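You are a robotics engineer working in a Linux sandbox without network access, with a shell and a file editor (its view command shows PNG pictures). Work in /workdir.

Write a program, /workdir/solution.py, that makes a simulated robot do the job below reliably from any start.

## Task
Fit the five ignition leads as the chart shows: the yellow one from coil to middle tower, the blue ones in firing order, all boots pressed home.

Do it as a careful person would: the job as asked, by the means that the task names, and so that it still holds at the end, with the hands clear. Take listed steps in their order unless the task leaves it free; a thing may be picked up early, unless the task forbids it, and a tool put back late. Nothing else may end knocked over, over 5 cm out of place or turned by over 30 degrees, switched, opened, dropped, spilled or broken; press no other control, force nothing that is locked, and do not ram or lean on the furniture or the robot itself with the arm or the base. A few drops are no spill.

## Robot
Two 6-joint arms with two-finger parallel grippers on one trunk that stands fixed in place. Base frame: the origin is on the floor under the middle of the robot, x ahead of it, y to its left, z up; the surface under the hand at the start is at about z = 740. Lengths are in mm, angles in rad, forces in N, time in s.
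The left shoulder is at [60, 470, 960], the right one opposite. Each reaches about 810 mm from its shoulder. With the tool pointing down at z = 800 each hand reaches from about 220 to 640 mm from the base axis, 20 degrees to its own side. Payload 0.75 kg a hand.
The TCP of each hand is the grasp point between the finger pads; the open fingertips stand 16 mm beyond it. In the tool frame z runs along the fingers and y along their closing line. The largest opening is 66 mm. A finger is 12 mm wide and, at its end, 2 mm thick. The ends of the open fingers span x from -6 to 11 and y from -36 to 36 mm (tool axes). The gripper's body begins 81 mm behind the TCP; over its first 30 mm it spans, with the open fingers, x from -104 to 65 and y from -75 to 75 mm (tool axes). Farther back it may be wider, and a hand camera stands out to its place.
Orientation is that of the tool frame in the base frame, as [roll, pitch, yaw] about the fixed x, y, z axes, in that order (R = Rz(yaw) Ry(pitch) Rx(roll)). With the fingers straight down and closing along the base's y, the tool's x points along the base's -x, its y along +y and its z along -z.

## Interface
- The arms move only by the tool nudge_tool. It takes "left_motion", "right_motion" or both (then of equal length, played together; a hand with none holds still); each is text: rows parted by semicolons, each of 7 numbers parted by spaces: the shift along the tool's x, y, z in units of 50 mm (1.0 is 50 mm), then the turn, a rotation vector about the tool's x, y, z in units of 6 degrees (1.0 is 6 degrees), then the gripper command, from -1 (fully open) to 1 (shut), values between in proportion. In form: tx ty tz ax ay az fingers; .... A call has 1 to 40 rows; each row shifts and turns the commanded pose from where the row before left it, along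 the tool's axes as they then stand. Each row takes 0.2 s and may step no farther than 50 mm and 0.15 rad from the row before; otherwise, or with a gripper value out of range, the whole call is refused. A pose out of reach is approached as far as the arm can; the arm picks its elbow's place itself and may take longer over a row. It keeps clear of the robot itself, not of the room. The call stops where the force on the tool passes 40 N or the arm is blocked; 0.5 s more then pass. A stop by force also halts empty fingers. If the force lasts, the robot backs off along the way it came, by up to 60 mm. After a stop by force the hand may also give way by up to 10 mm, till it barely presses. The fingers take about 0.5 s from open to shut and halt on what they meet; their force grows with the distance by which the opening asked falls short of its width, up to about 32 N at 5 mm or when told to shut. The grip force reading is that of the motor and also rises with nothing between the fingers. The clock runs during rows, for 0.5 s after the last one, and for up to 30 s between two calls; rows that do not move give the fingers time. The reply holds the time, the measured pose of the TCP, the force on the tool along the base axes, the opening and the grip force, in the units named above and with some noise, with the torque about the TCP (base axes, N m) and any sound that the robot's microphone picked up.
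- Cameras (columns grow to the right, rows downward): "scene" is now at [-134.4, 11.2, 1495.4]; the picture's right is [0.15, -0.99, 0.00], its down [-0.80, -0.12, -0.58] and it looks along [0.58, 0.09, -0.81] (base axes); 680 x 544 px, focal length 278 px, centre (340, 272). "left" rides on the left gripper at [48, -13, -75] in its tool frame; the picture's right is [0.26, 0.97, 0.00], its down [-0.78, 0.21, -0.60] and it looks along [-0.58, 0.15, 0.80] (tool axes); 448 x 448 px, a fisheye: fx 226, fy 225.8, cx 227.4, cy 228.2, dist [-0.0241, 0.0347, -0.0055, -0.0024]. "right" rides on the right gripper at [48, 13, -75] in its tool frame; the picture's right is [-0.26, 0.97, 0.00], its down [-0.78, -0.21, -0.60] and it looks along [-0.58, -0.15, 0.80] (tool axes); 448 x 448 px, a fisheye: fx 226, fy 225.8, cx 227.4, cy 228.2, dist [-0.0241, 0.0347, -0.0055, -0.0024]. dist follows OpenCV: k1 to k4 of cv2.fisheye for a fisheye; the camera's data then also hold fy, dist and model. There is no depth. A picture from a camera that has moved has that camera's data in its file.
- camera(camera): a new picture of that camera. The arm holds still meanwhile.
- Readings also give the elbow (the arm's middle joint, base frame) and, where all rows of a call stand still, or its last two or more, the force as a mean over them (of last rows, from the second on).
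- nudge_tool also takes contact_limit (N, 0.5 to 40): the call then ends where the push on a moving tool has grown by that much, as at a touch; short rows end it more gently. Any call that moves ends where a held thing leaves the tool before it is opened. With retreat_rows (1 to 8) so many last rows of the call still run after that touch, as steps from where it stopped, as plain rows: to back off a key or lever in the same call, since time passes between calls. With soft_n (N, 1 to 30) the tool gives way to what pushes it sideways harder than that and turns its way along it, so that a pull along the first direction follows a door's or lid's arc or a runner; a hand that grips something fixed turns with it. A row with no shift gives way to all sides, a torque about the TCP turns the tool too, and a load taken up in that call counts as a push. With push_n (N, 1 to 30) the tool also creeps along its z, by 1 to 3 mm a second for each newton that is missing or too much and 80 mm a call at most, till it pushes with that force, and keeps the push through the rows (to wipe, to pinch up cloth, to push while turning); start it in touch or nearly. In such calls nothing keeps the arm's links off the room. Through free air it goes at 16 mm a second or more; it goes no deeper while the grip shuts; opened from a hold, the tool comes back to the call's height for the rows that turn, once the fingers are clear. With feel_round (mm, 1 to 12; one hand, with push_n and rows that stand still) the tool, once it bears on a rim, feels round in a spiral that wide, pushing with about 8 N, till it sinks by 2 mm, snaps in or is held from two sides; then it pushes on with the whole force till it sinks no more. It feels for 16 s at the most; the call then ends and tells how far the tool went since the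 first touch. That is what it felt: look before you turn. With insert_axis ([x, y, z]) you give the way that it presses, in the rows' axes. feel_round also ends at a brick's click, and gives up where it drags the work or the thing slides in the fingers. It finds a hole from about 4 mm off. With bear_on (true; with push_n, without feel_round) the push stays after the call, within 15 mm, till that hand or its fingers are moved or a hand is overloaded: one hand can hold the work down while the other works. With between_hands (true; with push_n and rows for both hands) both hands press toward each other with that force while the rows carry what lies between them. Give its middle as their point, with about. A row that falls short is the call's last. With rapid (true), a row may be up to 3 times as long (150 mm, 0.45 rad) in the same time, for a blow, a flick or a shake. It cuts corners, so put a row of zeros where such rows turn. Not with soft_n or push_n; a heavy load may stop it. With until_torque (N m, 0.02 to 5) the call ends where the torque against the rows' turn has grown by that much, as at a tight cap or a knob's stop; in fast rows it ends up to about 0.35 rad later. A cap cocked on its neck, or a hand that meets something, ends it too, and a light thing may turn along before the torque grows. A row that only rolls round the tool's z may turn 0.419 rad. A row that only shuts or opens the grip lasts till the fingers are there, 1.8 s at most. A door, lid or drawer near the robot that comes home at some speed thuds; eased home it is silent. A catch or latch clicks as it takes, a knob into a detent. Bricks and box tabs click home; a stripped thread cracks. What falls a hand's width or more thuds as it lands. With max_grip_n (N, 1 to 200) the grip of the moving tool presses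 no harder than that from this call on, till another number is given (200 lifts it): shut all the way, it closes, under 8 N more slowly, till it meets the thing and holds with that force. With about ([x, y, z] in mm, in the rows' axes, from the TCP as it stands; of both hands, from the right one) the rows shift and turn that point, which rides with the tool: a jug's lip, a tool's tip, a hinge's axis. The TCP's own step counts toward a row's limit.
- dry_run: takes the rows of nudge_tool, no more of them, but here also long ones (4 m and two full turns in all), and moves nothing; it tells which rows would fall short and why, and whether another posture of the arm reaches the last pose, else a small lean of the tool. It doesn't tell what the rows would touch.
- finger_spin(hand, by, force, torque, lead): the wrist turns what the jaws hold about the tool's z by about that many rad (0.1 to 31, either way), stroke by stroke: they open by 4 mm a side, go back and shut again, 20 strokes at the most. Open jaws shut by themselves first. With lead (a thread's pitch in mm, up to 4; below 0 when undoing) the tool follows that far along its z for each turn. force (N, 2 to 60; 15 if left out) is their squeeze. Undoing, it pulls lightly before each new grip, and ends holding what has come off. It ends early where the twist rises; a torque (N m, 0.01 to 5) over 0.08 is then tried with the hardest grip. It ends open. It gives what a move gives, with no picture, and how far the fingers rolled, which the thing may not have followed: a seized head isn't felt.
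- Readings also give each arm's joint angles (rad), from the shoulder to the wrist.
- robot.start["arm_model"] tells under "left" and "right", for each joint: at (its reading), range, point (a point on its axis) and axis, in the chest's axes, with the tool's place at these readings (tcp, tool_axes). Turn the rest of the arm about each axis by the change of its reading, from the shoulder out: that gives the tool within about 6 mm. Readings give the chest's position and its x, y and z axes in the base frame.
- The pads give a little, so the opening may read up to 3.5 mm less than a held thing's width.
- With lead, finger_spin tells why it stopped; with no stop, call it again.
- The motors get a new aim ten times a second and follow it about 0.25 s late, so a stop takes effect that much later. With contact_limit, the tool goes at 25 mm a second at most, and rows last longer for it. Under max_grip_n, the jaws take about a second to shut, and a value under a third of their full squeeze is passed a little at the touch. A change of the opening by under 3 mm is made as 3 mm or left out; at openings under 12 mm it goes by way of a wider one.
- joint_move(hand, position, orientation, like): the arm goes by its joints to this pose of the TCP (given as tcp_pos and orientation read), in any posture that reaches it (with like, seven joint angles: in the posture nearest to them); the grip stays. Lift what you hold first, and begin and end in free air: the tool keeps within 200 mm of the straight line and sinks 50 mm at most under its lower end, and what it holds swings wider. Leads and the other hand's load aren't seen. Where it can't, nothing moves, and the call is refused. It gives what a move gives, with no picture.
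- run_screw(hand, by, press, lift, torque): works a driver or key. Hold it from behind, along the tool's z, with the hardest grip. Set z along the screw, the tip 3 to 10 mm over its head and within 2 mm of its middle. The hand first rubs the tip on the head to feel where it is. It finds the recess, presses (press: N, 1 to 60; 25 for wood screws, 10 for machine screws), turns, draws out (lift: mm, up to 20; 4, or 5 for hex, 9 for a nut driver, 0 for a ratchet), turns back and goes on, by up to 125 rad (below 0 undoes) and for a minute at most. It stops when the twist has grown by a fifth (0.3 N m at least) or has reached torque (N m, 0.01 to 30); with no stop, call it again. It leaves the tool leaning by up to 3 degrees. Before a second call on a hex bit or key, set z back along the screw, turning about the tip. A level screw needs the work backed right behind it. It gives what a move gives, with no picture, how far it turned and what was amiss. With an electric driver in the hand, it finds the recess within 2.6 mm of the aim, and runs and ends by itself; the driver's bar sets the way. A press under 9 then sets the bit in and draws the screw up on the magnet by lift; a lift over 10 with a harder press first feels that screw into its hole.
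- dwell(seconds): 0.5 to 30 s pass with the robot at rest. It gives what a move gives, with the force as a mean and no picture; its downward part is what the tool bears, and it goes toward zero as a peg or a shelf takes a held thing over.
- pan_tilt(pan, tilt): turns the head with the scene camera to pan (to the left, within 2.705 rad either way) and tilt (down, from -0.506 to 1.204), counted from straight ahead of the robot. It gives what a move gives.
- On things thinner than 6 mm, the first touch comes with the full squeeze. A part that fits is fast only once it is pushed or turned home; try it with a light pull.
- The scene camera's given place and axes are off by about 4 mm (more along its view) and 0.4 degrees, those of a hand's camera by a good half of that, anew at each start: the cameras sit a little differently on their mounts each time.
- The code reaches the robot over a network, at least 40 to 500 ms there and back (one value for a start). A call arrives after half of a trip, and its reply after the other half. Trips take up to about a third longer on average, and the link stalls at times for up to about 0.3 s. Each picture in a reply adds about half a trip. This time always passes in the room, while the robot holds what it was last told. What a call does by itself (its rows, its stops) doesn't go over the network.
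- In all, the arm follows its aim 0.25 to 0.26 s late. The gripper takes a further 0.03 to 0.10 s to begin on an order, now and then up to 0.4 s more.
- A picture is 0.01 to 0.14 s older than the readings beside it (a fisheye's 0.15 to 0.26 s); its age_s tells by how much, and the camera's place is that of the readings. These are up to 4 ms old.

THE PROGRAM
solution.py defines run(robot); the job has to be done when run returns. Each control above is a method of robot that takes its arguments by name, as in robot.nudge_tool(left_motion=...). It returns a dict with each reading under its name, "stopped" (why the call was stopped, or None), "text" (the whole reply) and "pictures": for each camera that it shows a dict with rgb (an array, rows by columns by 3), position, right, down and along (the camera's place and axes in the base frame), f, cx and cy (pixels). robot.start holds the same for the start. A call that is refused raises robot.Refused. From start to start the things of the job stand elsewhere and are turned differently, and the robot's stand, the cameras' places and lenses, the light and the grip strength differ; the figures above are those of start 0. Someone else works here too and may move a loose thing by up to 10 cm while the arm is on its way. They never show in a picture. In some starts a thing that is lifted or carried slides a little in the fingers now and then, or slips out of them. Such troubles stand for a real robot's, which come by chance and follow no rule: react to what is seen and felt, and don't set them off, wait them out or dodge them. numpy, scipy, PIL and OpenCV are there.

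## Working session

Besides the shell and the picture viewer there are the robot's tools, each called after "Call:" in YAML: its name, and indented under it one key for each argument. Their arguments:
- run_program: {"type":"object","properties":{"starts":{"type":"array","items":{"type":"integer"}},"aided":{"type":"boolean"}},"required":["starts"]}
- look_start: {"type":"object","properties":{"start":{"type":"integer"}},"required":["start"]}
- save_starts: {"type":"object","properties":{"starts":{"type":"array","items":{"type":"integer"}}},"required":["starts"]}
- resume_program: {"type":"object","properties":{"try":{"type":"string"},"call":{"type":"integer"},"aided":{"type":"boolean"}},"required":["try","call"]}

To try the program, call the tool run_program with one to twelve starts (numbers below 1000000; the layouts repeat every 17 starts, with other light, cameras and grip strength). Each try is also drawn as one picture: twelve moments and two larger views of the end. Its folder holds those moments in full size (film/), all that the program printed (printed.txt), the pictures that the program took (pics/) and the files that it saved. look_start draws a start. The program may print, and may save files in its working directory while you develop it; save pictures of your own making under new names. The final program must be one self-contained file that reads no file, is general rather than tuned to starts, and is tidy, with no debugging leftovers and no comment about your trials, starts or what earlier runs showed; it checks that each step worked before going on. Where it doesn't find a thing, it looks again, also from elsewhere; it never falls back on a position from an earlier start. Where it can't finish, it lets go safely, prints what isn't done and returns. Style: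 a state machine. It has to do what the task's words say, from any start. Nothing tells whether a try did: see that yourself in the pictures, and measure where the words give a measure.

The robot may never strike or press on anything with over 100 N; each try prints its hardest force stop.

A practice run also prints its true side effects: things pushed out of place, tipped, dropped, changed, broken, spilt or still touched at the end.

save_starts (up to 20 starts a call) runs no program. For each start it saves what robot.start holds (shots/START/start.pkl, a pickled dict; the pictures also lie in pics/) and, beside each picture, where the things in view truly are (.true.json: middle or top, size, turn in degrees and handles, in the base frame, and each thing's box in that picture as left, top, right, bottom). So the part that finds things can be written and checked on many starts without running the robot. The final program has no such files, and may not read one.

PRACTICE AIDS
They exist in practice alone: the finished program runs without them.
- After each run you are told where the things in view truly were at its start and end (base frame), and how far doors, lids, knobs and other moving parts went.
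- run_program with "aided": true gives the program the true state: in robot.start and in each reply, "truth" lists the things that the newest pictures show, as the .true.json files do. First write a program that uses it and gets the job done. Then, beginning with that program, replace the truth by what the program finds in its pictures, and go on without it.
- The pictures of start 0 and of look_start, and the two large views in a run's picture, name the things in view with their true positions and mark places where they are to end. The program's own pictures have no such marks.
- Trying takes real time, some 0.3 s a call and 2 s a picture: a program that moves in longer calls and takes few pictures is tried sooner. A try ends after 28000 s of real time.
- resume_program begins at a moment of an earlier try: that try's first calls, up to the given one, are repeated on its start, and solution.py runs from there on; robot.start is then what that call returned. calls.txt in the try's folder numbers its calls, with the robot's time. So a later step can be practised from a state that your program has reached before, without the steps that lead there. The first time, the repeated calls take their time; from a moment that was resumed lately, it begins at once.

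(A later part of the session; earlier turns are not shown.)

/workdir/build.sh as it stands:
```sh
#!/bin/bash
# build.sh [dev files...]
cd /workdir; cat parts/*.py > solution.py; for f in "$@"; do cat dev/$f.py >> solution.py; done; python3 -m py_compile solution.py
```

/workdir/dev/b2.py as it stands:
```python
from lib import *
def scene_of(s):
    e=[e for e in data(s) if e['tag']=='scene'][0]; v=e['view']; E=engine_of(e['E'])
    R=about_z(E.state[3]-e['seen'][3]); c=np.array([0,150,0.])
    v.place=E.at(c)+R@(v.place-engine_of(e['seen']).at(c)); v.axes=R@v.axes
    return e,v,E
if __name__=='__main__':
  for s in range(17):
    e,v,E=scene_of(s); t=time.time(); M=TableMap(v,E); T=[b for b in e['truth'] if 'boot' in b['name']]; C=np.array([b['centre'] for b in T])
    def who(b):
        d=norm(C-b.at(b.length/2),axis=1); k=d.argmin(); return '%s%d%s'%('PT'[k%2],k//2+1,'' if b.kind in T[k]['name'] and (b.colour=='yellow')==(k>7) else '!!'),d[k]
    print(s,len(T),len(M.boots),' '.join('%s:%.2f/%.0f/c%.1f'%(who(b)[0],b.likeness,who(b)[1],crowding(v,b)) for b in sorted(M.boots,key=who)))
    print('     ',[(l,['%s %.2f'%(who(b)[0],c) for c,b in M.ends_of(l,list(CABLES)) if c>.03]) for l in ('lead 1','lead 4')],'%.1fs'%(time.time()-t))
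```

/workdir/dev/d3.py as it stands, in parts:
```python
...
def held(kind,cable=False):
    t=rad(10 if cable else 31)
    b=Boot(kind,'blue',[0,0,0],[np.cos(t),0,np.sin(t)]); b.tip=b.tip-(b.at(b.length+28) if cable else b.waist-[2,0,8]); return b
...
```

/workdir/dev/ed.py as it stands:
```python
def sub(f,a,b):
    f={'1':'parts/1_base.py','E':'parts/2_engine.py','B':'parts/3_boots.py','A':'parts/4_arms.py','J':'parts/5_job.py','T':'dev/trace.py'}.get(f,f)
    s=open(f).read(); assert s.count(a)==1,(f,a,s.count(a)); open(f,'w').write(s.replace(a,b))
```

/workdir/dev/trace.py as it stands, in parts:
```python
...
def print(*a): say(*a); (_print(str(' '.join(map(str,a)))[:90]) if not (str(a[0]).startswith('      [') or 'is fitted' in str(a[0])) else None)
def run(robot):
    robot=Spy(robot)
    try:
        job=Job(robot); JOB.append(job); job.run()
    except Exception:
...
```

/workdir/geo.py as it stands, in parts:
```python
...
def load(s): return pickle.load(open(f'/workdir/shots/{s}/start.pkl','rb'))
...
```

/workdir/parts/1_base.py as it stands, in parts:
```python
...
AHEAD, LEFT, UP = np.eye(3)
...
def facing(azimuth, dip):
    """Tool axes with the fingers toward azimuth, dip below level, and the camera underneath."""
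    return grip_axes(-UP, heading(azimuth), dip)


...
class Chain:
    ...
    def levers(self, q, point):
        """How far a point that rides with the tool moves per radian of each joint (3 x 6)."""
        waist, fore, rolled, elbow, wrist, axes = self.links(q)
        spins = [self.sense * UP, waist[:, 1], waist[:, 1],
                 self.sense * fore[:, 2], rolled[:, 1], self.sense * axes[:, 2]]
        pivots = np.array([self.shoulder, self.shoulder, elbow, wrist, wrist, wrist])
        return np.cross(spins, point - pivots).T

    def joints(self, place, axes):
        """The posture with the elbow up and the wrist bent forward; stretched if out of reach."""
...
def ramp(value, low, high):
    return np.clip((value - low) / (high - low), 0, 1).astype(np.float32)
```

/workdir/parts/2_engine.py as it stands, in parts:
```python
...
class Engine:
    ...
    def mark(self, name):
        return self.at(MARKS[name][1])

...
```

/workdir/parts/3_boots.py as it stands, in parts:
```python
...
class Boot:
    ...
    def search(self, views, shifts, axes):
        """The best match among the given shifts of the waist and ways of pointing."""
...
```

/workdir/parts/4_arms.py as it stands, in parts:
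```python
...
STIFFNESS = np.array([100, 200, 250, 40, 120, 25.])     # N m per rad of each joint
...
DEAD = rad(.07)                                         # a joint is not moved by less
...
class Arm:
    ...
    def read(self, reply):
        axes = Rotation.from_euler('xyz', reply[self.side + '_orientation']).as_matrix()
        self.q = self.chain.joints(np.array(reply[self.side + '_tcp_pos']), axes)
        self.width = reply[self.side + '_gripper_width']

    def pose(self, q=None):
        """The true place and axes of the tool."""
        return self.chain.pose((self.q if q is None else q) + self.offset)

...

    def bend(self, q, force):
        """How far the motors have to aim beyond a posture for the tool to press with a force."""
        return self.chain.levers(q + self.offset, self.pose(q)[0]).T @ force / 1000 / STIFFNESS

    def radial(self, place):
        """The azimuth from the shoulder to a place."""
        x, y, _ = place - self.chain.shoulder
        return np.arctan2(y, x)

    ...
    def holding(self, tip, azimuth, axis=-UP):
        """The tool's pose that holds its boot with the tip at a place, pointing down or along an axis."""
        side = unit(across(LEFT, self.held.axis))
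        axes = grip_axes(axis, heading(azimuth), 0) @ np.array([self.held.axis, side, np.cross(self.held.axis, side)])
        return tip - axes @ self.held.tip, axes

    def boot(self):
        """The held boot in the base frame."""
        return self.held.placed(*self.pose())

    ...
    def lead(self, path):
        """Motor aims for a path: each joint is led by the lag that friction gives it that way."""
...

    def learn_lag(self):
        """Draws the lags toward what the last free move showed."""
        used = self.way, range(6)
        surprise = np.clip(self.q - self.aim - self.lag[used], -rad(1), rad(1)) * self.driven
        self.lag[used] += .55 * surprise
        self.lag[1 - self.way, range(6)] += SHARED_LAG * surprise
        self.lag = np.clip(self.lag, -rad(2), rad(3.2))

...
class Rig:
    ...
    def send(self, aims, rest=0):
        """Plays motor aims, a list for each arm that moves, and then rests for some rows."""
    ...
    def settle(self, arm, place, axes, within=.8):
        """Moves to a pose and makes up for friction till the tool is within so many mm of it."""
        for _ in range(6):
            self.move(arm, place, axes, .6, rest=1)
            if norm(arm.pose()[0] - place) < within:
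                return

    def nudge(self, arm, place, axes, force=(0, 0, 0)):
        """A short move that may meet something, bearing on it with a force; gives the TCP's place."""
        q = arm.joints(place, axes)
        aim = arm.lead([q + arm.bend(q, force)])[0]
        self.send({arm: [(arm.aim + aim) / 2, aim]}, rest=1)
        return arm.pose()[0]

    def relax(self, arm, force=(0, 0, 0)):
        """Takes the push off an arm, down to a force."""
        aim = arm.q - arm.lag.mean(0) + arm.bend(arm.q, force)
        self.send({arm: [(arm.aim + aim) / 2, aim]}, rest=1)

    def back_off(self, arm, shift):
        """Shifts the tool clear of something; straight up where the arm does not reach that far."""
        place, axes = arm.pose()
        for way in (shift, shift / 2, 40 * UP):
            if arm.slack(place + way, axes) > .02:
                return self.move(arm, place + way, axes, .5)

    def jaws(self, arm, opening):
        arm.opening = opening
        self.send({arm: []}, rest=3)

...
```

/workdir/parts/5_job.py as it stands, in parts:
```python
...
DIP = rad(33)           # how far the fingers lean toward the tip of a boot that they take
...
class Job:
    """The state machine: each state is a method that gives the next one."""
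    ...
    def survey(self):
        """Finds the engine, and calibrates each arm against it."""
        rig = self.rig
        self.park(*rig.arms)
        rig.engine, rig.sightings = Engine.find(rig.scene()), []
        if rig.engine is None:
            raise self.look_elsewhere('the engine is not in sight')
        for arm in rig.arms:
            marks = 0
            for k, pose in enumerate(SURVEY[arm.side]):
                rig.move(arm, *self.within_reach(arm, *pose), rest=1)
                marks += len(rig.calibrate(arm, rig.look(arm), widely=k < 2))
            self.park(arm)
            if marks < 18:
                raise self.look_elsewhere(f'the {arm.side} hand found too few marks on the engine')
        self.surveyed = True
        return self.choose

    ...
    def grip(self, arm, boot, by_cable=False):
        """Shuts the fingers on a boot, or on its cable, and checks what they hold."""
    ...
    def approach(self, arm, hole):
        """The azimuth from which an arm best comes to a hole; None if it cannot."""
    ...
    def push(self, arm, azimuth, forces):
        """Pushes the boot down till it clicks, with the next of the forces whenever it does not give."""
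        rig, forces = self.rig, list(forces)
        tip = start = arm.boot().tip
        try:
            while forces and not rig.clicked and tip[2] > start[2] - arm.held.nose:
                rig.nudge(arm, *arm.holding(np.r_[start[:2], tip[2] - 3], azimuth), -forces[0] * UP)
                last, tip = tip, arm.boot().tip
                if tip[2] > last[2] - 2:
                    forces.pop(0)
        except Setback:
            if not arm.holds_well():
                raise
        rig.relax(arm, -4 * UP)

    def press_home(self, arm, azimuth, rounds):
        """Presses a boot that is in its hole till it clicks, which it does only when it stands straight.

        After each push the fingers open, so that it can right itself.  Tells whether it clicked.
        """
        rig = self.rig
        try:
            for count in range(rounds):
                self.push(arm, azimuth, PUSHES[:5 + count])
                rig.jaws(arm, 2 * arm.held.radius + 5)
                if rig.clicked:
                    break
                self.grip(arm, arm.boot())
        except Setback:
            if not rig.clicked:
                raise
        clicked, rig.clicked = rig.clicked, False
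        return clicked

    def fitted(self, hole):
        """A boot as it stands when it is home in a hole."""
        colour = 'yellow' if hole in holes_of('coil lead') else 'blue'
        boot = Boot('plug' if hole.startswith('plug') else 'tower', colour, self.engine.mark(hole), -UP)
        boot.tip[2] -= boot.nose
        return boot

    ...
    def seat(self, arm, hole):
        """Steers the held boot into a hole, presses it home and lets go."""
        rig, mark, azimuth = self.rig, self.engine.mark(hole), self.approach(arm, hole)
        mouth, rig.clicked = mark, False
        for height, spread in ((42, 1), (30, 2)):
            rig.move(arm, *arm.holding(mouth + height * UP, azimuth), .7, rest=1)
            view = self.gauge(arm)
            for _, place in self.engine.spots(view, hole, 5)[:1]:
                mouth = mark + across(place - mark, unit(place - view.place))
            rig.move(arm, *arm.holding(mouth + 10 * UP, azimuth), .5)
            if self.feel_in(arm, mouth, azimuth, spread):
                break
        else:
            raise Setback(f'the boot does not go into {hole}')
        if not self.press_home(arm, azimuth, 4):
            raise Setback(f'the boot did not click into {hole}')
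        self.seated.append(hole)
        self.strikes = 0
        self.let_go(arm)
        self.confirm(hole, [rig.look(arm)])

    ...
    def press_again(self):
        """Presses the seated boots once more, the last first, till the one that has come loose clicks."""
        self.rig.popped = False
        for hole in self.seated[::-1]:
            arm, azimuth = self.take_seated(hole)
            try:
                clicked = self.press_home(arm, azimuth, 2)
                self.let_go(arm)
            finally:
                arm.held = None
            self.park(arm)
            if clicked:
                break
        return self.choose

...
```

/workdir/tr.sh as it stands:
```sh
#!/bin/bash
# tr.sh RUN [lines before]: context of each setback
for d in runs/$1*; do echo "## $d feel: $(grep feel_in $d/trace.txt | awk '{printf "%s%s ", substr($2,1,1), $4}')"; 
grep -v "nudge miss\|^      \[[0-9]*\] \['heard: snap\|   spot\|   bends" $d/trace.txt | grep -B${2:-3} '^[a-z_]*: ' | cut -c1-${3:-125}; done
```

```bash
cd /workdir/dev && cat > bend.py <<'E'
from b2 import *
class R: pass
for s in (10,7):
    e,v,E=scene_of(s)
    r=R(); r.start=pickle.load(open(f'/workdir/shots/{s}/start.pkl','rb')); J=Job(r); J.rig.engine=E
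    for a,h in ((J.left,'plug 1'),(J.left,'plug 3'),(J.left,'plug 4'),(J.right,'tower 1'),(J.right,'tower 4'),(J.right,'coil')):
        az=J.approach(a,h)
        if az is None: continue
        p=E.mark(h)+18*UP; ax=facing(az,DIP); q=a.joints(p,ax); dq=a.joints(p-3*UP,ax)-q; b=a.bend(q,-17*UP)
        L=a.chain.levers(q,p); Cm=L@np.diag(1/STIFFNESS)@L.T/1000
        half=(a.lag[0]-a.lag[1])/2
        def force(d): return np.linalg.solve(Cm,L@d)
        print(s,h,'dq',np.degrees(dq),'bend',np.degrees(b),'wrong-lead force',force(half*(np.sign(dq+b)-np.sign(dq))).round(),'3mm',force(dq).round())
E
python3 bend.py
```

```text
10 plug 1 dq [ 0.    0.5  -0.04 -0.59  0.26  0.7 ] bend [ 0.    2.41  1.17  1.19 -1.15  0.  ] wrong-lead force [-11.   4.   2.] 3mm [ 5. -2. -4.]
10 plug 3 dq [ 0.    0.39 -0.03 -0.42 -0.02  0.55] bend [ 0.    2.77  1.28  2.28 -0.66 -0.  ] wrong-lead force [-8.  5.  1.] 3mm [ 3. -2. -3.]
10 plug 4 dq [ 0.    0.35 -0.04 -0.36 -0.07  0.47] bend [ 0.    3.03  1.39  2.56 -0.37  0.  ] wrong-lead force [-7.  6.  1.] 3mm [ 3. -3. -2.]
10 tower 1 dq [ 0.    0.33 -0.   -0.32 -0.1   0.44] bend [ 0.    3.07  1.42  2.81 -0.24 -0.  ] wrong-lead force [-6. -5.  0.] 3mm [ 3.  2. -2.]
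10 tower 4 dq [ 0.    0.37 -0.   -0.4  -0.04  0.55] bend [ 0.    2.72  1.27  2.47 -0.61  0.  ] wrong-lead force [-7. -5.  1.] 3mm [ 3.  2. -3.]
10 coil dq [ 0.    0.39  0.02  0.45 -0.03 -0.6 ] bend [ 0.    2.59  1.24 -2.39 -0.68 -0.  ] wrong-lead force [-1. -0.  0.] 3mm [ 3.  2. -3.]
7 plug 1 dq [ 0.    0.39 -0.03 -0.43 -0.01  0.56] bend [ 0.    2.74  1.26  2.27 -0.69 -0.  ] wrong-lead force [-7.  5.  1.] 3mm [ 3. -2. -3.]
7 plug 3 dq [ 0.    0.34 -0.04 -0.6  -0.08  0.67] bend [ 0.    3.31  1.58  1.78 -0.03  0.  ] wrong-lead force [-9.  9.  2.] 3mm [ 4. -4. -3.]
7 tower 1 dq [ 0.    0.42  0.   -0.63  0.09  0.75] bend [ 0.    2.61  1.28  1.74 -0.86  0.  ] wrong-lead force [ 0.  0. -0.] 3mm [ 4.  2. -3.]
7 tower 4 dq [ 0.    0.51  0.   -0.64  0.22  0.79] bend [ 0.    2.28  1.15  1.4  -1.09  0.  ] wrong-lead force [-0.  0. -1.] 3mm [ 4.  2. -4.]
7 coil dq [ 0.    0.41  0.02  0.28 -0.11 -0.51] bend [ 0.    2.18  0.97 -2.69 -0.84  0.  ] wrong-lead force [-1. -0.  0.] 3mm [ 3.  1. -3.]
```

```bash
cd /workdir && PYTHONPATH=dev python3 - <<'E'
from ed import sub
s=open('parts/4_arms.py').read(); a=s.index("    def nudge(self"); b=s.index("    def back_off(self")
s=s[:a]+'''    def nudge(self, arm, place, axes, force=(0, 0, 0)):
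        """A short move that may meet something, bearing on it with a force; gives the TCP's place."""
        q = arm.joints(place, axes)
        aim = arm.bearing(q, force) if any(force) else arm.lead([q])[0]
        self.send({arm: [(arm.aim + aim) / 2, aim]}, rest=1)
        return arm.pose()[0]

    def relax(self, arm, force=(0, 0, 0)):
        """Takes the push off an arm, down to a force."""
        aim = arm.bearing(arm.q, force)
        self.send({arm: [(arm.aim + aim) / 2, aim]}, rest=1)

'''+s[b:]
a=s.index("    def bend(self"); b=s.index("    def radial(self")
s=s[:a]+s[b:]
s=s.replace('''    def learn_lag(self):''','''    def bearing(self, q, force):
        """The motor aim for a posture in which the tool presses with a force.

        Joints that need not move are aimed at the middle of their friction, so that they stay put.
        """
        share = ramp(q - self.q, -3 * DEAD, 3 * DEAD)
        bend = self.chain.levers(q + self.offset, self.pose(q)[0]).T @ force / 1000 / STIFFNESS
        return q + bend - (1 - share) * self.lag[0] - share * self.lag[1]

    def learn_lag(self):''')
open('parts/4_arms.py','w').write(s)
sub('J',"        rig.relax(arm, -4 * UP)\n","        rig.relax(arm, -(4 if rig.clicked else 1) * UP)\n")
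sub('J','''                rig.jaws(arm, 2 * arm.held.radius + 5)
                if rig.clicked:
                    break
                self.grip(arm, arm.boot())
''','''                boot = arm.boot()
                rig.jaws(arm, 2 * boot.radius + 6)
                if rig.clicked:
                    break
                boot.tip[2] = max(boot.tip[2], home)
                rig.settle(arm, *arm.holding(boot.tip, azimuth), 1)
                self.grip(arm, boot)
''')
sub('J','''    def press_home(self, arm, azimuth, rounds):''','''    def press_home(self, arm, hole, azimuth, rounds):''')
sub('J','''        rig = self.rig
        try:
            for count''','''        rig, home = self.rig, self.fitted(hole).tip[2]
        try:
            for count''')
sub('J',"self.press_home(arm, azimuth, 4)","self.press_home(arm, hole, azimuth, 5)")
sub('J',"self.press_home(arm, azimuth, 2)","self.press_home(arm, hole, azimuth, 2)")
E
cat > dev/pr2.py <<'E'
import sys,glob,re,numpy as np
for r in sys.argv[1:]:
    R={'plug':[],'tower':[]}
    for f in sorted(glob.glob(f'/workdir/runs/{r}*/trace.txt')):
        cur=None
        for l in open(f):
            if l.startswith('   seat '): k='plug' if 'plug' in l else 'tower'
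            if 'feel_in True' in l: cur=[0,1,0,0]
            if cur is None: continue
            if 'nudge miss' in l: cur[0]+=1; cur[2]=max(cur[2],float(re.search(r' F (\S+)',l)[1])); cur[3]='click' in l
            if 'again' in l: cur[1]+=1
            if 'SEATED' in l or l.startswith('=='): R[k].append(cur); cur=None
    for k,v in R.items():
        v=np.array(v,float); print(r,k,len(v),'nudges %.1f'%v[:,0].mean(),'rounds',np.bincount(v[:,1].astype(int))[1:],'max force %.1f'%v[:,2].mean(),'clicked in push %.2f'%v[:,3].mean())
E
python3 dev/pr2.py 025 027 028; ./build.sh hooks trace
```

```text
025 plug 14 nudges 7.5 rounds [10  4] max force 15.6 clicked in push 1.00
025 tower 22 nudges 5.0 rounds [17  5] max force 16.8 clicked in push 1.00
027 plug 10 nudges 7.2 rounds [7 3] max force 15.4 clicked in push 1.00
027 tower 14 nudges 4.0 rounds [13  1] max force 14.7 clicked in push 1.00
028 plug 16 nudges 8.5 rounds [13  2  0  1] max force 16.8 clicked in push 0.75
028 tower 24 nudges 3.5 rounds [23  1] max force 13.8 clicked in push 0.96
```

Call:
run_program:
  starts: [0,12,14,15]
  aided: true

```text
start 0: the program ran to its end; ended at 888 s after 506 calls; force stops 1, the hardest at 40 N; side effects: none; picture: runs/029_start0/film.png
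truly, at the start (base frame, mm): blue plug lead middle [287.0, -14.0, 744.0]; plug boot middle [293.0, 267.0, 749.0], turned 179.0 degrees; tower boot middle [282.0, -288.0, 748.0], turned 179.0 degrees; blue plug lead middle [318.0, 146.0, 744.0]; plug boot middle [335.0, 387.0, 749.0], turned 176.0 degrees; tower boot middle [301.0, -87.0, 748.0], turned 176.0 degrees; blue plug lead middle [407.0, -122.0, 744.0]; plug boot middle [356.0, 113.0, 749.0], turned -174.0 degrees; tower boot middle [468.0, -348.0, 748.0], turned -166.0 degrees; blue plug lead middle [377.0, 132.0, 748.0]; plug boot middle [380.0, 327.0, 749.0], turned -178.0 degrees; tower boot middle [345.0, -53.0, 749.0], turned -7.0 degrees; yellow coil lead middle [357.0, -244.0, 745.0]; tower boot middle [365.0, -100.0, 748.0], turned 178.0 degrees; tower boot middle [343.0, -387.0, 748.0], turned 173.0 degrees
truly, at the end (base frame, mm): blue plug lead middle [549.0, 60.0, 957.0]; plug boot middle [525.0, 225.0, 821.0], turned -158.0 degrees; tower boot middle [550.0, -105.0, 846.0], turned 24.0 degrees; blue plug lead middle [546.0, -44.0, 952.0]; plug boot middle [525.0, 65.0, 821.0], turned -158.0 degrees; tower boot middle [550.0, -155.0, 846.0], turned 20.0 degrees; blue plug lead middle [525.0, 19.0, 946.0]; plug boot middle [525.0, 145.0, 821.0], turned -169.0 degrees; tower boot middle [500.0, -105.0, 846.0], turned 20.0 degrees; blue plug lead middle [512.0, -80.0, 936.0]; plug boot middle [525.0, -15.0, 821.0], turned 97.0 degrees; tower boot middle [500.0, -155.0, 846.0], turned 103.0 degrees; yellow coil lead middle [535.0, -187.0, 926.0]; tower boot middle [530.0, -242.0, 858.0], turned -39.0 degrees; tower boot middle [525.0, -130.0, 846.0], turned 22.0 degrees
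hang: stopped in row 9 (left hand): the force on the tool passed its limit at 40 N (the re
all five leads are fitted

start 12: the program ran to its end; ended at 927 s after 569 calls; force stops 0; side effects: none; picture: runs/029_start12/film.png
truly, at the start (base frame, mm): blue plug lead middle [295.0, 97.0, 744.0]; plug boot middle [292.0, 378.0, 749.0], turned -179.0 degrees; tower boot middle [299.0, -177.0, 748.0], turned -179.0 degrees; blue plug lead middle [352.0, 206.0, 744.0]; plug boot middle [370.0, 447.0, 749.0], turned 176.0 degrees; tower boot middle [336.0, -27.0, 748.0], turned 176.0 degrees; blue plug lead middle [368.0, -34.0, 744.0]; plug boot middle [372.0, 207.0, 749.0], turned 179.0 degrees; tower boot middle [364.0, -268.0, 748.0], turned 179.0 degrees; blue plug lead middle [428.0, 274.0, 745.0]; plug boot middle [447.0, 469.0, 749.0], turned 174.0 degrees; tower boot middle [410.0, 85.0, 748.0], turned 175.0 degrees; yellow coil lead middle [430.0, -171.0, 745.0]; tower boot middle [429.0, -27.0, 748.0], turned -179.0 degrees; tower boot middle [432.0, -315.0, 748.0], turned -179.0 degrees
truly, at the end (base frame, mm): blue plug lead middle [549.0, 171.0, 956.0]; plug boot middle [525.0, 325.0, 821.0], turned -148.0 degrees; tower boot middle [550.0, -5.0, 846.0], turned 39.0 degrees; blue plug lead middle [527.0, 120.0, 946.0]; plug boot middle [525.0, 245.0, 821.0], turned -157.0 degrees; tower boot middle [500.0, -5.0, 846.0], turned 27.0 degrees; blue plug lead middle [551.0, 64.0, 950.0]; plug boot middle [525.0, 165.0, 821.0], turned -157.0 degrees; tower boot middle [550.0, -55.0, 846.0], turned 23.0 degrees; blue plug lead middle [515.0, 18.0, 936.0]; plug boot middle [525.0, 85.0, 821.0], turned -157.0 degrees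; tower boot middle [500.0, -55.0, 846.0], turned 23.0 degrees; yellow coil lead middle [542.0, -93.0, 921.0]; tower boot middle [530.0, -142.0, 858.0], turned -87.0 degrees; tower boot middle [525.0, -30.0, 846.0], turned 23.0 degrees
all five leads are fitted

start 14: the program ran to its end; ended at 923 s after 447 calls; force stops 0; side effects: none; picture: runs/029_start14/film.png
truly, at the start (base frame, mm): blue plug lead middle [292.0, 36.0, 744.0]; plug boot middle [277.0, 316.0, 749.0], turned -177.0 degrees; tower boot middle [308.0, -238.0, 748.0], turned -177.0 degrees; blue plug lead middle [325.0, 196.0, 744.0]; plug boot middle [306.0, 437.0, 749.0], turned -176.0 degrees; tower boot middle [342.0, -37.0, 748.0], turned -176.0 degrees; blue plug lead middle [366.0, -125.0, 744.0]; plug boot middle [381.0, 116.0, 749.0], turned 176.0 degrees; tower boot middle [351.0, -358.0, 748.0], turned 176.0 degrees; blue plug lead middle [437.0, 244.0, 745.0]; plug boot middle [451.0, 439.0, 749.0], turned 176.0 degrees; tower boot middle [424.0, 55.0, 748.0], turned 176.0 degrees; yellow coil lead middle [419.0, -262.0, 745.0]; tower boot middle [419.0, -118.0, 748.0], turned -180.0 degrees; tower boot middle [419.0, -406.0, 748.0], turned -180.0 degrees
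truly, at the end (base frame, mm): blue plug lead middle [554.0, 69.0, 955.0]; plug boot middle [525.0, 225.0, 821.0], turned -152.0 degrees; tower boot middle [550.0, -105.0, 846.0], turned 24.0 degrees; blue plug lead middle [528.0, 19.0, 946.0]; plug boot middle [525.0, 145.0, 821.0], turned -157.0 degrees; tower boot middle [500.0, -105.0, 846.0], turned 19.0 degrees; blue plug lead middle [551.0, -36.0, 950.0]; plug boot middle [525.0, 65.0, 821.0], turned -156.0 degrees; tower boot middle [550.0, -155.0, 846.0], turned 24.0 degrees; blue plug lead middle [515.0, -83.0, 936.0]; plug boot middle [525.0, -15.0, 821.0], turned -177.0 degrees; tower boot middle [500.0, -155.0, 846.0], turned 21.0 degrees; yellow coil lead middle [540.0, -191.0, 924.0]; tower boot middle [530.0, -242.0, 858.0], turned -83.0 degrees; tower boot middle [525.0, -130.0, 846.0], turned 24.0 degrees
all five leads are fitted

start 15: the program ran to its end; ended at 944 s after 617 calls; force stops 0; side effects: none; picture: runs/029_start15/film.png
truly, at the start (base frame, mm): blue plug lead middle [283.0, -67.0, 744.0]; plug boot middle [284.0, 214.0, 749.0], turned 180.0 degrees; tower boot middle [283.0, -341.0, 748.0], turned 180.0 degrees; blue plug lead middle [330.0, 106.0, 744.0]; plug boot middle [318.0, 346.0, 749.0], turned -177.0 degrees; tower boot middle [341.0, -128.0, 748.0], turned -177.0 degrees; blue plug lead middle [370.0, -161.0, 744.0]; plug boot middle [383.0, 80.0, 749.0], turned 177.0 degrees; tower boot middle [357.0, -395.0, 748.0], turned 177.0 degrees; blue plug lead middle [436.0, 185.0, 745.0]; plug boot middle [448.0, 380.0, 749.0], turned 177.0 degrees; tower boot middle [425.0, -4.0, 748.0], turned 177.0 degrees; yellow coil lead middle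 [444.0, -309.0, 745.0]; tower boot middle [416.0, -168.0, 748.0], turned -169.0 degrees; tower boot middle [473.0, -450.0, 748.0], turned -169.0 degrees
truly, at the end (base frame, mm): blue plug lead middle [551.0, 9.0, 956.0]; plug boot middle [525.0, 175.0, 821.0], turned -158.0 degrees; tower boot middle [550.0, -155.0, 846.0], turned 23.0 degrees; blue plug lead middle [550.0, -87.0, 951.0]; plug boot middle [525.0, 15.0, 821.0], turned -166.0 degrees; tower boot middle [550.0, -205.0, 846.0], turned 23.0 degrees; blue plug lead middle [529.0, -24.0, 945.0]; plug boot middle [525.0, 95.0, 821.0], turned -156.0 degrees; tower boot middle [500.0, -155.0, 846.0], turned 33.0 degrees; blue plug lead middle [516.0, -131.0, 936.0]; plug boot middle [525.0, -65.0, 821.0], turned 178.0 degrees; tower boot middle [500.0, -205.0, 846.0], turned 24.0 degrees; yellow coil lead middle [540.0, -241.0, 924.0]; tower boot middle [530.0, -292.0, 858.0], turned -84.0 degrees; tower boot middle [525.0, -180.0, 846.0], turned 23.0 degrees
pick: the boot is not where it was seen
all five leads are fitted
```

```bash
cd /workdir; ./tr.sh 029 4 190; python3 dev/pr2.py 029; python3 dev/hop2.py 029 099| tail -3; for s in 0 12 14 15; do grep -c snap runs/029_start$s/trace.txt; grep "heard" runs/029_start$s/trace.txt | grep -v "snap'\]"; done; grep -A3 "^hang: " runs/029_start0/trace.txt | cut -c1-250
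```

```text
## runs/029_start0 feel: T14 T5 T5 T9 T5 T9 T28 T6 T14 T9 
   lying [357.63 101.77 750.09] 0.93 crowd 0.02
   grip left 17.1 [4.38 0.   8.69] 30.2
== hang ['lead 2'] call 296 t 537.7
      [297] ['stopped in row 9 (left hand): the force on the tool passed its limit at 40 N (the readings are from after the stop); the commanded pose is now the measured one']
hang: stopped in row 9 (left hand): the force on the tool passed its limit at 40 N (the readings are from after the stop); the commanded pose is now the measured one
## runs/029_start12 feel: T39 T9 T9 T5 T30 T17 T19 T5 T30 T32 
## runs/029_start14 feel: T7 T6 T10 T10 T16 T10 T16 T4 T9 T9 
## runs/029_start15 feel: T13 T12 T9 T4 T16 F97 T10 T37 T15 T10 T9 
== choose ['lead 4'] call 506 t 748.9
   chose right tower [420.5    0.   747.51] [-5.  0.] landing None
== pick ['lead 4'] call 508 t 753.6
   lying [423.77   2.86 746.78] 0.94 crowd 0.0
pick: the boot is not where it was seen
029 plug 16 nudges 7.1 rounds [13  2  1] max force 14.2 clicked in push 1.00
029 tower 24 nudges 3.9 rounds [22  2] max force 14.3 clicked in push 1.00
tower 20 entry [-0.02, 0.24] [0.8 0.9] inside [-0.74, 0.38] [0.8 0.7] hops 2.3 first [0.6 0.7] [0.6 1.1]
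plug 16 entry [-0.03, -0.23] [0.8 1. ] inside [-0.53, -0.09] [1.  0.5] hops 1.4 first [ 0.3 -0.4] [0.6 1.3]
coil 4 entry [0.93, -0.18] [0.8 1.4] inside [0.32, -0.49] [1.3 0.5] hops 3.8 first [ 1.2 -0.3] [0.7 1.4]
10
10
10
10
hang: stopped in row 9 (left hand): the force on the tool passed its limit at 40 N (the readings are from after the stop); the commanded pose is now the measured one
   bends [57, 101] [(array([340.65, 114.77, 867.61]), 17.1), (array([ 299.4 , -382.78, 1051.38]), 29.4)]
== recover ['lead 2'] call 298 t 540.0
== hang ['lead 2'] call 302 t 546.6
```

View /workdir/runs/029_start0/film.png

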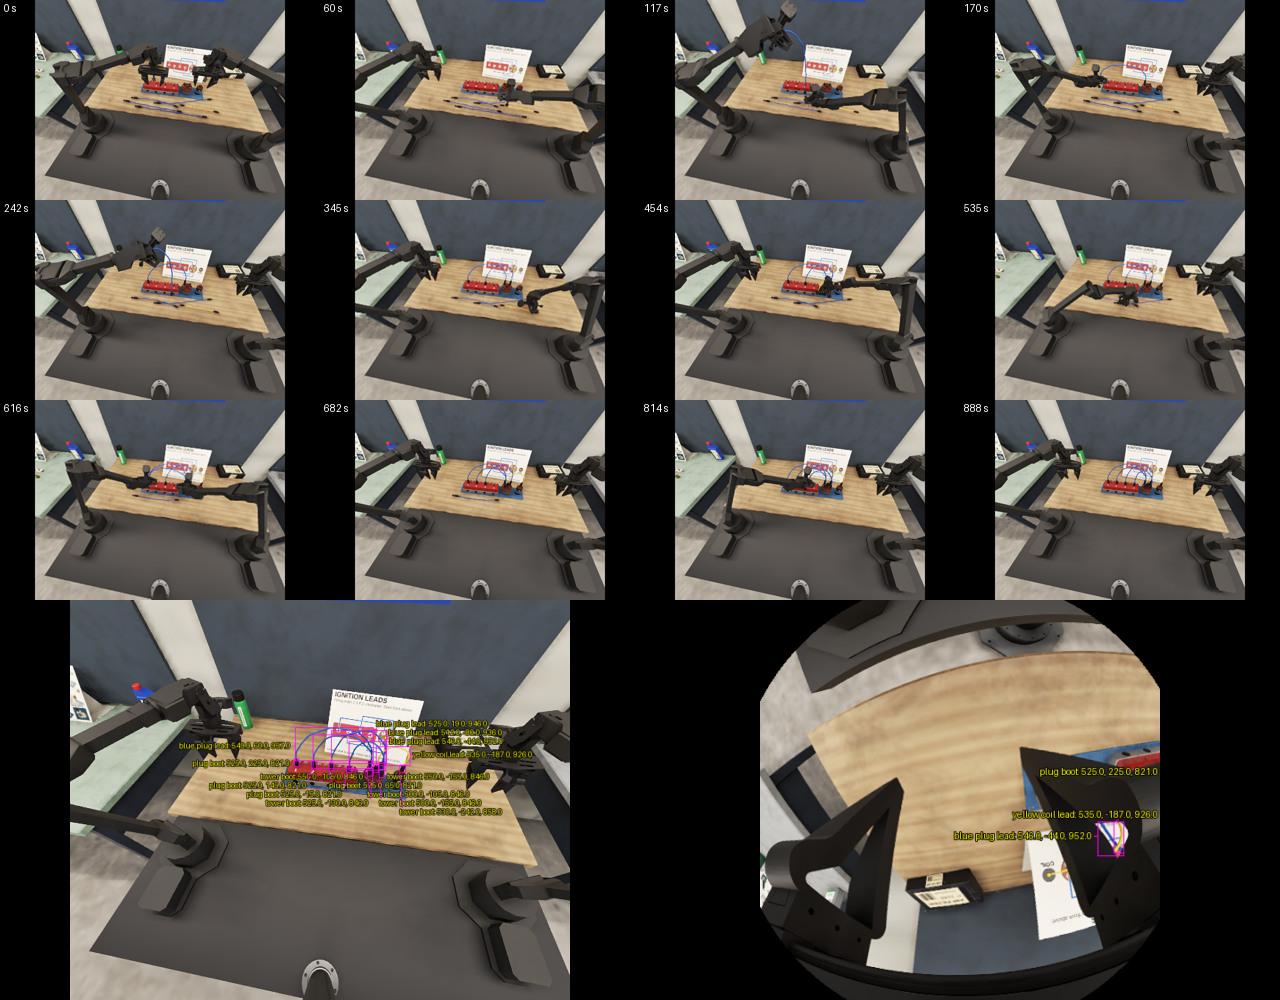

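```bash
cd /workdir && wc -l parts/*.py && cat build.sh && cat parts/1_base.py
```

```text
  184 parts/1_base.py
  143 parts/2_engine.py
  304 parts/3_boots.py
  304 parts/4_arms.py
  644 parts/5_job.py
 1579 total
#!/bin/bash
# build.sh [dev files...]
cd /workdir; cat parts/*.py > solution.py; for f in "$@"; do cat dev/$f.py >> solution.py; done; python3 -m py_compile solution.py
"""Fits the five ignition leads: coil to middle tower, and the plug leads in firing order.

The arms are first calibrated against the holes and bolts of the engine.  Each lead is then
lifted by one boot till it hangs free, the other hand takes the hanging end, and the boots are
steered into their holes by the hand cameras and pressed till they click.
Lengths are in mm, angles in rad, and all places in the base frame unless said otherwise.
"""
import contextlib
import copy
import functools
import itertools
import re

import cv2
import numpy as np
from scipy.optimize import least_squares
from scipy.sparse import coo_matrix
from scipy.sparse.csgraph import dijkstra
from scipy.spatial.transform import Rotation

rad = np.radians
norm = np.linalg.norm
AHEAD, LEFT, UP = np.eye(3)


# ---------------------------------------------------------------- geometry

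def unit(v):
    v = np.asarray(v, float)
    return v / np.maximum(norm(v, axis=-1, keepdims=True), 1e-12)


def turn(vector):
    return Rotation.from_rotvec(vector).as_matrix()


def turn_vector(matrix):
    return Rotation.from_matrix(matrix).as_rotvec()


def about_y(a):
    return np.array([[np.cos(a), 0, np.sin(a)], [0, 1, 0], [-np.sin(a), 0, np.cos(a)]])


def about_z(a):
    return np.array([[np.cos(a), -np.sin(a), 0], [np.sin(a), np.cos(a), 0], [0, 0, 1]])


def heading(azimuth):
    return np.array([np.cos(azimuth), np.sin(azimuth), 0])


def across(v, axis):
    """The part of v that is square to the unit vector axis."""
    return v - axis * np.sum(v * axis, axis=-1, keepdims=True)


def grip_axes(tip, side, tilt):
    """Tool axes for a boot that points along tip.

    The fingers come in along side, leaning toward the tip by tilt; the tip is on the camera's side.
    """
    side = unit(across(side, tip))
    x = np.cos(tilt) * tip - np.sin(tilt) * side
    z = np.sin(tilt) * tip + np.cos(tilt) * side
    return np.array([x, np.cross(z, x), z]).T


def facing(azimuth, dip):
    """Tool axes with the fingers toward azimuth, dip below level, and the camera underneath."""
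    return grip_axes(-UP, heading(azimuth), dip)


def grid(*axes):
    return np.stack(np.meshgrid(*axes, indexing='ij'), -1).reshape(-1, len(axes))


class Chain:
    """Closed-form kinematics of a waist, shoulder, elbow and three-axis wrist."""

    def __init__(self, model, chest):
        points = np.array(model['point'])
        upper, reach = points[3] - points[1], points[5] - points[1]
        self.shoulder = points[1] + chest
        self.sense = np.sign(model['axis'][0][2])
        self.upper, self.fore = norm(upper), norm(points[5] - points[3])
        self.hand = norm(model['tcp'] - points[5])
        self.bend = np.arccos(upper[2] / self.upper) * np.sign(upper[:2] @ reach[:2]) - model['at'][1]
        self.low, self.high = np.delete(model['range'], 2, axis=0).T

    def links(self, q):
        waist = about_z(self.sense * q[0])
        fore = waist @ about_y(q[1] + q[2])
        rolled = fore @ about_z(self.sense * q[3])
        elbow = self.shoulder + self.upper * (waist @ about_y(q[1] + self.bend))[:, 2]
        wrist = elbow + self.fore * fore[:, 2]
        return waist, fore, rolled, elbow, wrist, rolled @ about_y(q[4]) @ about_z(self.sense * q[5])

    def pose(self, q):
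        *_, wrist, axes = self.links(q)
        return wrist + self.hand * axes[:, 2], axes

    def levers(self, q, point):
        """How far a point that rides with the tool moves per radian of each joint (3 x 6)."""
        waist, fore, rolled, elbow, wrist, axes = self.links(q)
        spins = [self.sense * UP, waist[:, 1], waist[:, 1],
                 self.sense * fore[:, 2], rolled[:, 1], self.sense * axes[:, 2]]
        pivots = np.array([self.shoulder, self.shoulder, elbow, wrist, wrist, wrist])
        return np.cross(spins, point - pivots).T

    def joints(self, place, axes):
        """The posture with the elbow up and the wrist bent forward; stretched if out of reach."""
        w = place - self.hand * axes[:, 2] - self.shoulder
        elbow = np.arccos(np.clip((w @ w - self.upper ** 2 - self.fore ** 2) / (2 * self.upper * self.fore), -1, 1))
        lift = (np.arctan2(np.hypot(w[0], w[1]), w[2])
                - np.arctan2(self.fore * np.sin(elbow), self.upper + self.fore * np.cos(elbow)))
        waist = np.arctan2(w[1], w[0])
        m = (about_z(waist) @ about_y(lift + elbow)).T @ axes
        return np.array([self.sense * waist, lift - self.bend, elbow + self.bend,
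                         self.sense * np.arctan2(m[1, 2], m[0, 2]), np.arccos(np.clip(m[2, 2], -1, 1)),
                         self.sense * np.arctan2(m[2, 1], -m[2, 0])])

    def slack(self, q):
        """How far a posture is from the joint limits and from a straight elbow or wrist."""
        return min((q - self.low).min(), (self.high - q).min(), q[2] - self.bend - .2, q[4] - .2)


class View:
    """A picture with the place and axes of its camera."""

    gripping = False    # whether these are in the frame of a tool whose fingers hold a boot

    def __init__(self, picture):
        self.rgb = np.asarray(picture['rgb'], np.float32)
        self.place = np.array(picture['position'], float)
        u, _, v = np.linalg.svd(np.array([picture['right'], picture['down'], picture['along']]).T)
        self.axes = u @ v
        self.focal = np.array([picture['f'], picture.get('fy', picture['f'])])
        self.centre = np.array([picture['cx'], picture['cy']]) - .5
        self.fisheye = picture['dist'] if picture.get('model') == 'fisheye' else None

    def level(self):
        """The logarithm of each pixel's brightness."""
        return np.log(cv2.GaussianBlur(self.rgb.max(2), (0, 0), .7) + 6)

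    def from_tool(self, place, axes):
        """This view in the frame of the tool that holds a boot before it."""
        view = copy.copy(self)
        view.place, view.axes, view.gripping = (self.place - place) @ axes, axes.T @ self.axes, True
        return view

    def pixels(self, points):
        p = (points - self.place) @ self.axes
        if self.fisheye is None:
            scale = 1 / np.maximum(p[..., 2], 1e-6)
        else:
            radius = np.hypot(p[..., 0], p[..., 1]) + 1e-9
            angle = np.minimum(np.arctan2(radius, p[..., 2]), 1.5)
            scale = angle * np.polyval([*self.fisheye[::-1], 1], angle * angle) / radius
        return self.centre + self.focal * p[..., :2] * scale[..., None]

    def sample(self, image, points):
        """The values of an image of this view at an array of points with two or more dimensions."""
        return read_pixels(image, self.pixels(points))

    def sees(self, points, margin=1.02):
        """Whether points lie within the lens's field."""
        pixel = self.pixels(points)
        inside = ((pixel > 3) & (pixel < np.array(self.rgb.shape[1::-1]) - 4)).all(-1)
        return inside & (unit(points - self.place) @ self.axes[:, 2] > np.cos(margin))


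def read_pixels(image, pixels):
    flat = pixels.reshape(-1, 2).astype(np.float32)
    rows = np.resize(flat, (len(flat) // 1024 + 1, 1024, 2))
    values = cv2.remap(image, rows, None, cv2.INTER_LINEAR)
    return values.reshape(-1, *image.shape[2:])[:len(flat)].reshape(pixels.shape[:-1] + image.shape[2:])


def ramp(value, low, high):
    return np.clip((value - low) / (high - low), 0, 1).astype(np.float32)
```

```bash
cd /workdir && cat parts/2_engine.py
```

```text
# ---------------------------------------------------------------- the engine
# Its own frame has the origin on the floor under the middle tower, and the axes of the base.

TABLE = 740.
BLACK, PALE, GREY = (20, 19, 20), (150, 140, 142), (105, 103, 105)
RED, BROWN = (160, 40, 40), (115, 52, 42)
RINGS = {'well': ((6.3, BLACK), (7.6, PALE), (11, RED)),
         'tower': ((4.2, BLACK), (5.3, PALE), (8, BROWN)),
         'port': ((11, BLACK), (14, GREY)),
         'bolt': ((3.8, (125, 110, 110)), (6.5, RED))}
FIRING_ORDER = (1, 3, 4, 2)
MARKS = {'middle tower': ('tower', (0, 0, 836)), 'coil': ('tower', (5, -111.7, 848))}
for step, number in enumerate(FIRING_ORDER):
    MARKS[f'tower {number}'] = 'tower', 34.9 * heading(rad(45 - 90 * step)) + 836 * UP
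    MARKS[f'plug {number}'] = 'well', (0, 434.6 - 80 * number, 818.1)
    MARKS[f'port {number}'] = 'port', (-55.7, 434.6 - 80 * number, 764.2)
for number, along in enumerate((374.6, 294.6, 234.6, 174.6, 94.6)):
    MARKS[f'bolt {number}'] = 'bolt', (-47.6, along, 788.3)
# Boxes round the plate, the head, its cover, the cap and the coil, with room for fitted boots.
BLOCKS = np.array([[(-67, -160, 700), (67, 424, 748)], [(-56, 68, 700), (56, 402, 789)],
                   [(-43, 78, 700), (43, 391, 819)], [(-12, 100, 700), (12, 370, 890)],
                   [(-47, -47, 700), (47, 47, 817)], [(-34, -34, 700), (34, 34, 890)],
                   [(-18, -135, 700), (28, -89, 832)], [(-4, -121, 700), (14, -103, 900)]], float)


def ring_template(kind):
    """A zero-mean picture of a round mark, its mask and its pitch in mm per pixel."""
    outer, ground = RINGS[kind][-1]
    pitch = outer / 18
    radius = np.hypot(*np.mgrid[-18:19, -18:19]) * pitch
    template = np.ones(radius.shape + (3,)) * ground
    for edge, colour in RINGS[kind][-2::-1]:
        template += ramp(edge - radius, -1.25 * pitch, 1.25 * pitch)[..., None] * (colour - template)
    mask = radius <= outer
    template = (template - template[mask].mean(0)) * mask[..., None]
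    return (template / norm(template)).astype(np.float32), mask.astype(np.float32), pitch


class Engine:
    """Where the engine stands, and how its round marks are found in pictures."""

    def __init__(self, x, y, yaw):
        self.state = np.array([x, y, 0., yaw])

    @property
    def axes(self):
        return about_z(self.state[3])

    @property
    def table(self):
        return TABLE + self.state[2]

    def at(self, local):
        return self.state[:3] + np.asarray(local, float) @ self.axes.T

    def mark(self, name):
        return self.at(MARKS[name][1])

    def clearance(self, points):
        """The distance of each point from the engine, negative inside it."""
        local = ((points - self.state[:3]) @ self.axes)[..., None, :]
        gaps = np.maximum(BLOCKS[:, 0] - local, local - BLOCKS[:, 1])
        return (norm(np.maximum(gaps, 0), axis=-1) + np.minimum(gaps.max(-1), 0)).min(-1)

    @classmethod
    def find(cls, view):
        """Finds the red cover in a picture of the scene; None if it is not there."""
        r, g, b = np.moveaxis(view.rgb + 8, -1, 0)
        red = ramp(r / np.maximum(g, b), 1.6, 2.3) * ramp(r, 60, 90)
        dark = cv2.GaussianBlur(ramp(view.rgb.max(2), 130, 20), (0, 0), .8)
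        run = np.linspace(88, 381, 12)
        cues = [(red, 1, grid([-30, -15, 12], run, [815])),
                (red, -1, np.r_[grid([46], run, [815]), grid([-58], run, [762]), grid([-25, 0, 25], [66, 403], [815])]),
                (dark, 1, np.array([place for kind, place in MARKS.values() if kind in ('well', 'port')]))]

        def match(places, yaws):
            score = np.array([sum(weight * view.sample(image, places[:, None] + points @ about_z(yaw).T).mean(1)
                                  for image, weight, points in cues) for yaw in yaws])
            k, i = np.unravel_index(score.argmax(), score.shape)
            return score[k, i], places[i], yaws[k]

        _, place, yaw = match(grid(np.arange(380, 720, 6.), np.arange(-400, 150, 6.), [0]), rad(np.arange(-12, 13, 3)))
        near = np.arange(-12, 12.1, 1)
        score, place, yaw = match(place + grid(near, near, [0]), yaw + rad(near / 4))
        return cls(place[0], place[1], yaw) if score > .9 else None

    def plane(self, name):
        """Two axes in the face of a mark."""
        return self.axes.T[1:] if MARKS[name][0] == 'port' else self.axes.T[:2]

    def shows(self, view, name):
        """Whether a mark faces the camera and is large enough to be measured."""
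        kind, ray = MARKS[name][0], self.mark(name) - view.place
        outward = -self.axes[:, 0] if kind == 'port' else UP
        return (view.sees(self.mark(name)) and -unit(ray) @ outward > .22
                and RINGS[kind][0][0] / norm(ray) * view.focal[0] > 2.5)

    def spots(self, view, name, reach):
        """Places within reach of a mark that look like it, as (likeness, place), best first."""
        template, mask, pitch = ring_template(MARKS[name][0])
        half = int(reach / pitch) + 2
        steps = np.arange(-half - 18, half + 19) * pitch
        u, v = self.plane(name)
        patch = view.sample(view.rgb, self.mark(name) + steps[:, None, None] * u + steps[None, :, None] * v)
        patch -= patch.mean((0, 1))

        def slide(image, kernel):
            return cv2.matchTemplate(np.ascontiguousarray(image), kernel, cv2.TM_CCORR)

        spread = slide((patch ** 2).sum(2), mask) - sum(slide(patch[..., c], mask) ** 2 for c in range(3)) / mask.sum()
        likeness = slide(patch, template) / np.sqrt(np.maximum(spread, 0) + 25 * mask.sum())
        peaks = (likeness == cv2.dilate(likeness, np.ones((9, 9)))) & (likeness > .6)
        found = []
        for i, j in np.argwhere(peaks[1:-1, 1:-1]) + 1:
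            shift = [(a - c) / (2 * (a - 2 * b + c) - 1e-9) for a, b, c in (likeness[i - 1:i + 2, j], likeness[i, j - 1:j + 2])]
            found.append((likeness[i, j], self.mark(name) + pitch * ((i - half + shift[0]) * u + (j - half + shift[1]) * v)))
        return sorted(found, key=lambda spot: -spot[0])[:4]

    def sight(self, view, reach):
        """The rays, in the camera's axes, to the marks that show close to where they are expected."""
        rays = {}
        for name in MARKS:
            if self.shows(view, name):
                for _, place in self.spots(view, name, reach)[:1]:
                    rays[name] = unit(place - view.place) @ view.axes
        return rays

    def sight_widely(self, view):
        """As sight, for a camera that may be several degrees off: takes the rays that agree on a turn."""
        spots = [(name, likeness, place) for name in MARKS if self.shows(view, name)
                 for likeness, place in self.spots(view, name, 15 + .16 * norm(self.mark(name) - view.place))]
        due = unit([self.mark(name) - view.place for name, _, _ in spots])
        seen = unit([place - view.place for _, _, place in spots])
        worth = np.array([likeness - .4 for _, likeness, _ in spots])
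        best = np.zeros(len(spots))
        for pair in map(list, itertools.combinations(range(len(spots)), 2)):
            u, _, v = np.linalg.svd(due[pair].T @ seen[pair] + .02 * np.eye(3))
            if np.trace(u @ v) > 1 + 2 * np.cos(.2):
                votes = worth * np.exp(-(norm(due - seen @ (u @ v).T, axis=1) / .035) ** 2)
                best = max(best, votes, key=np.sum)
        return {spots[i][0]: seen[i] @ view.axes for i in np.argsort(best) if best[i] > .1}
```

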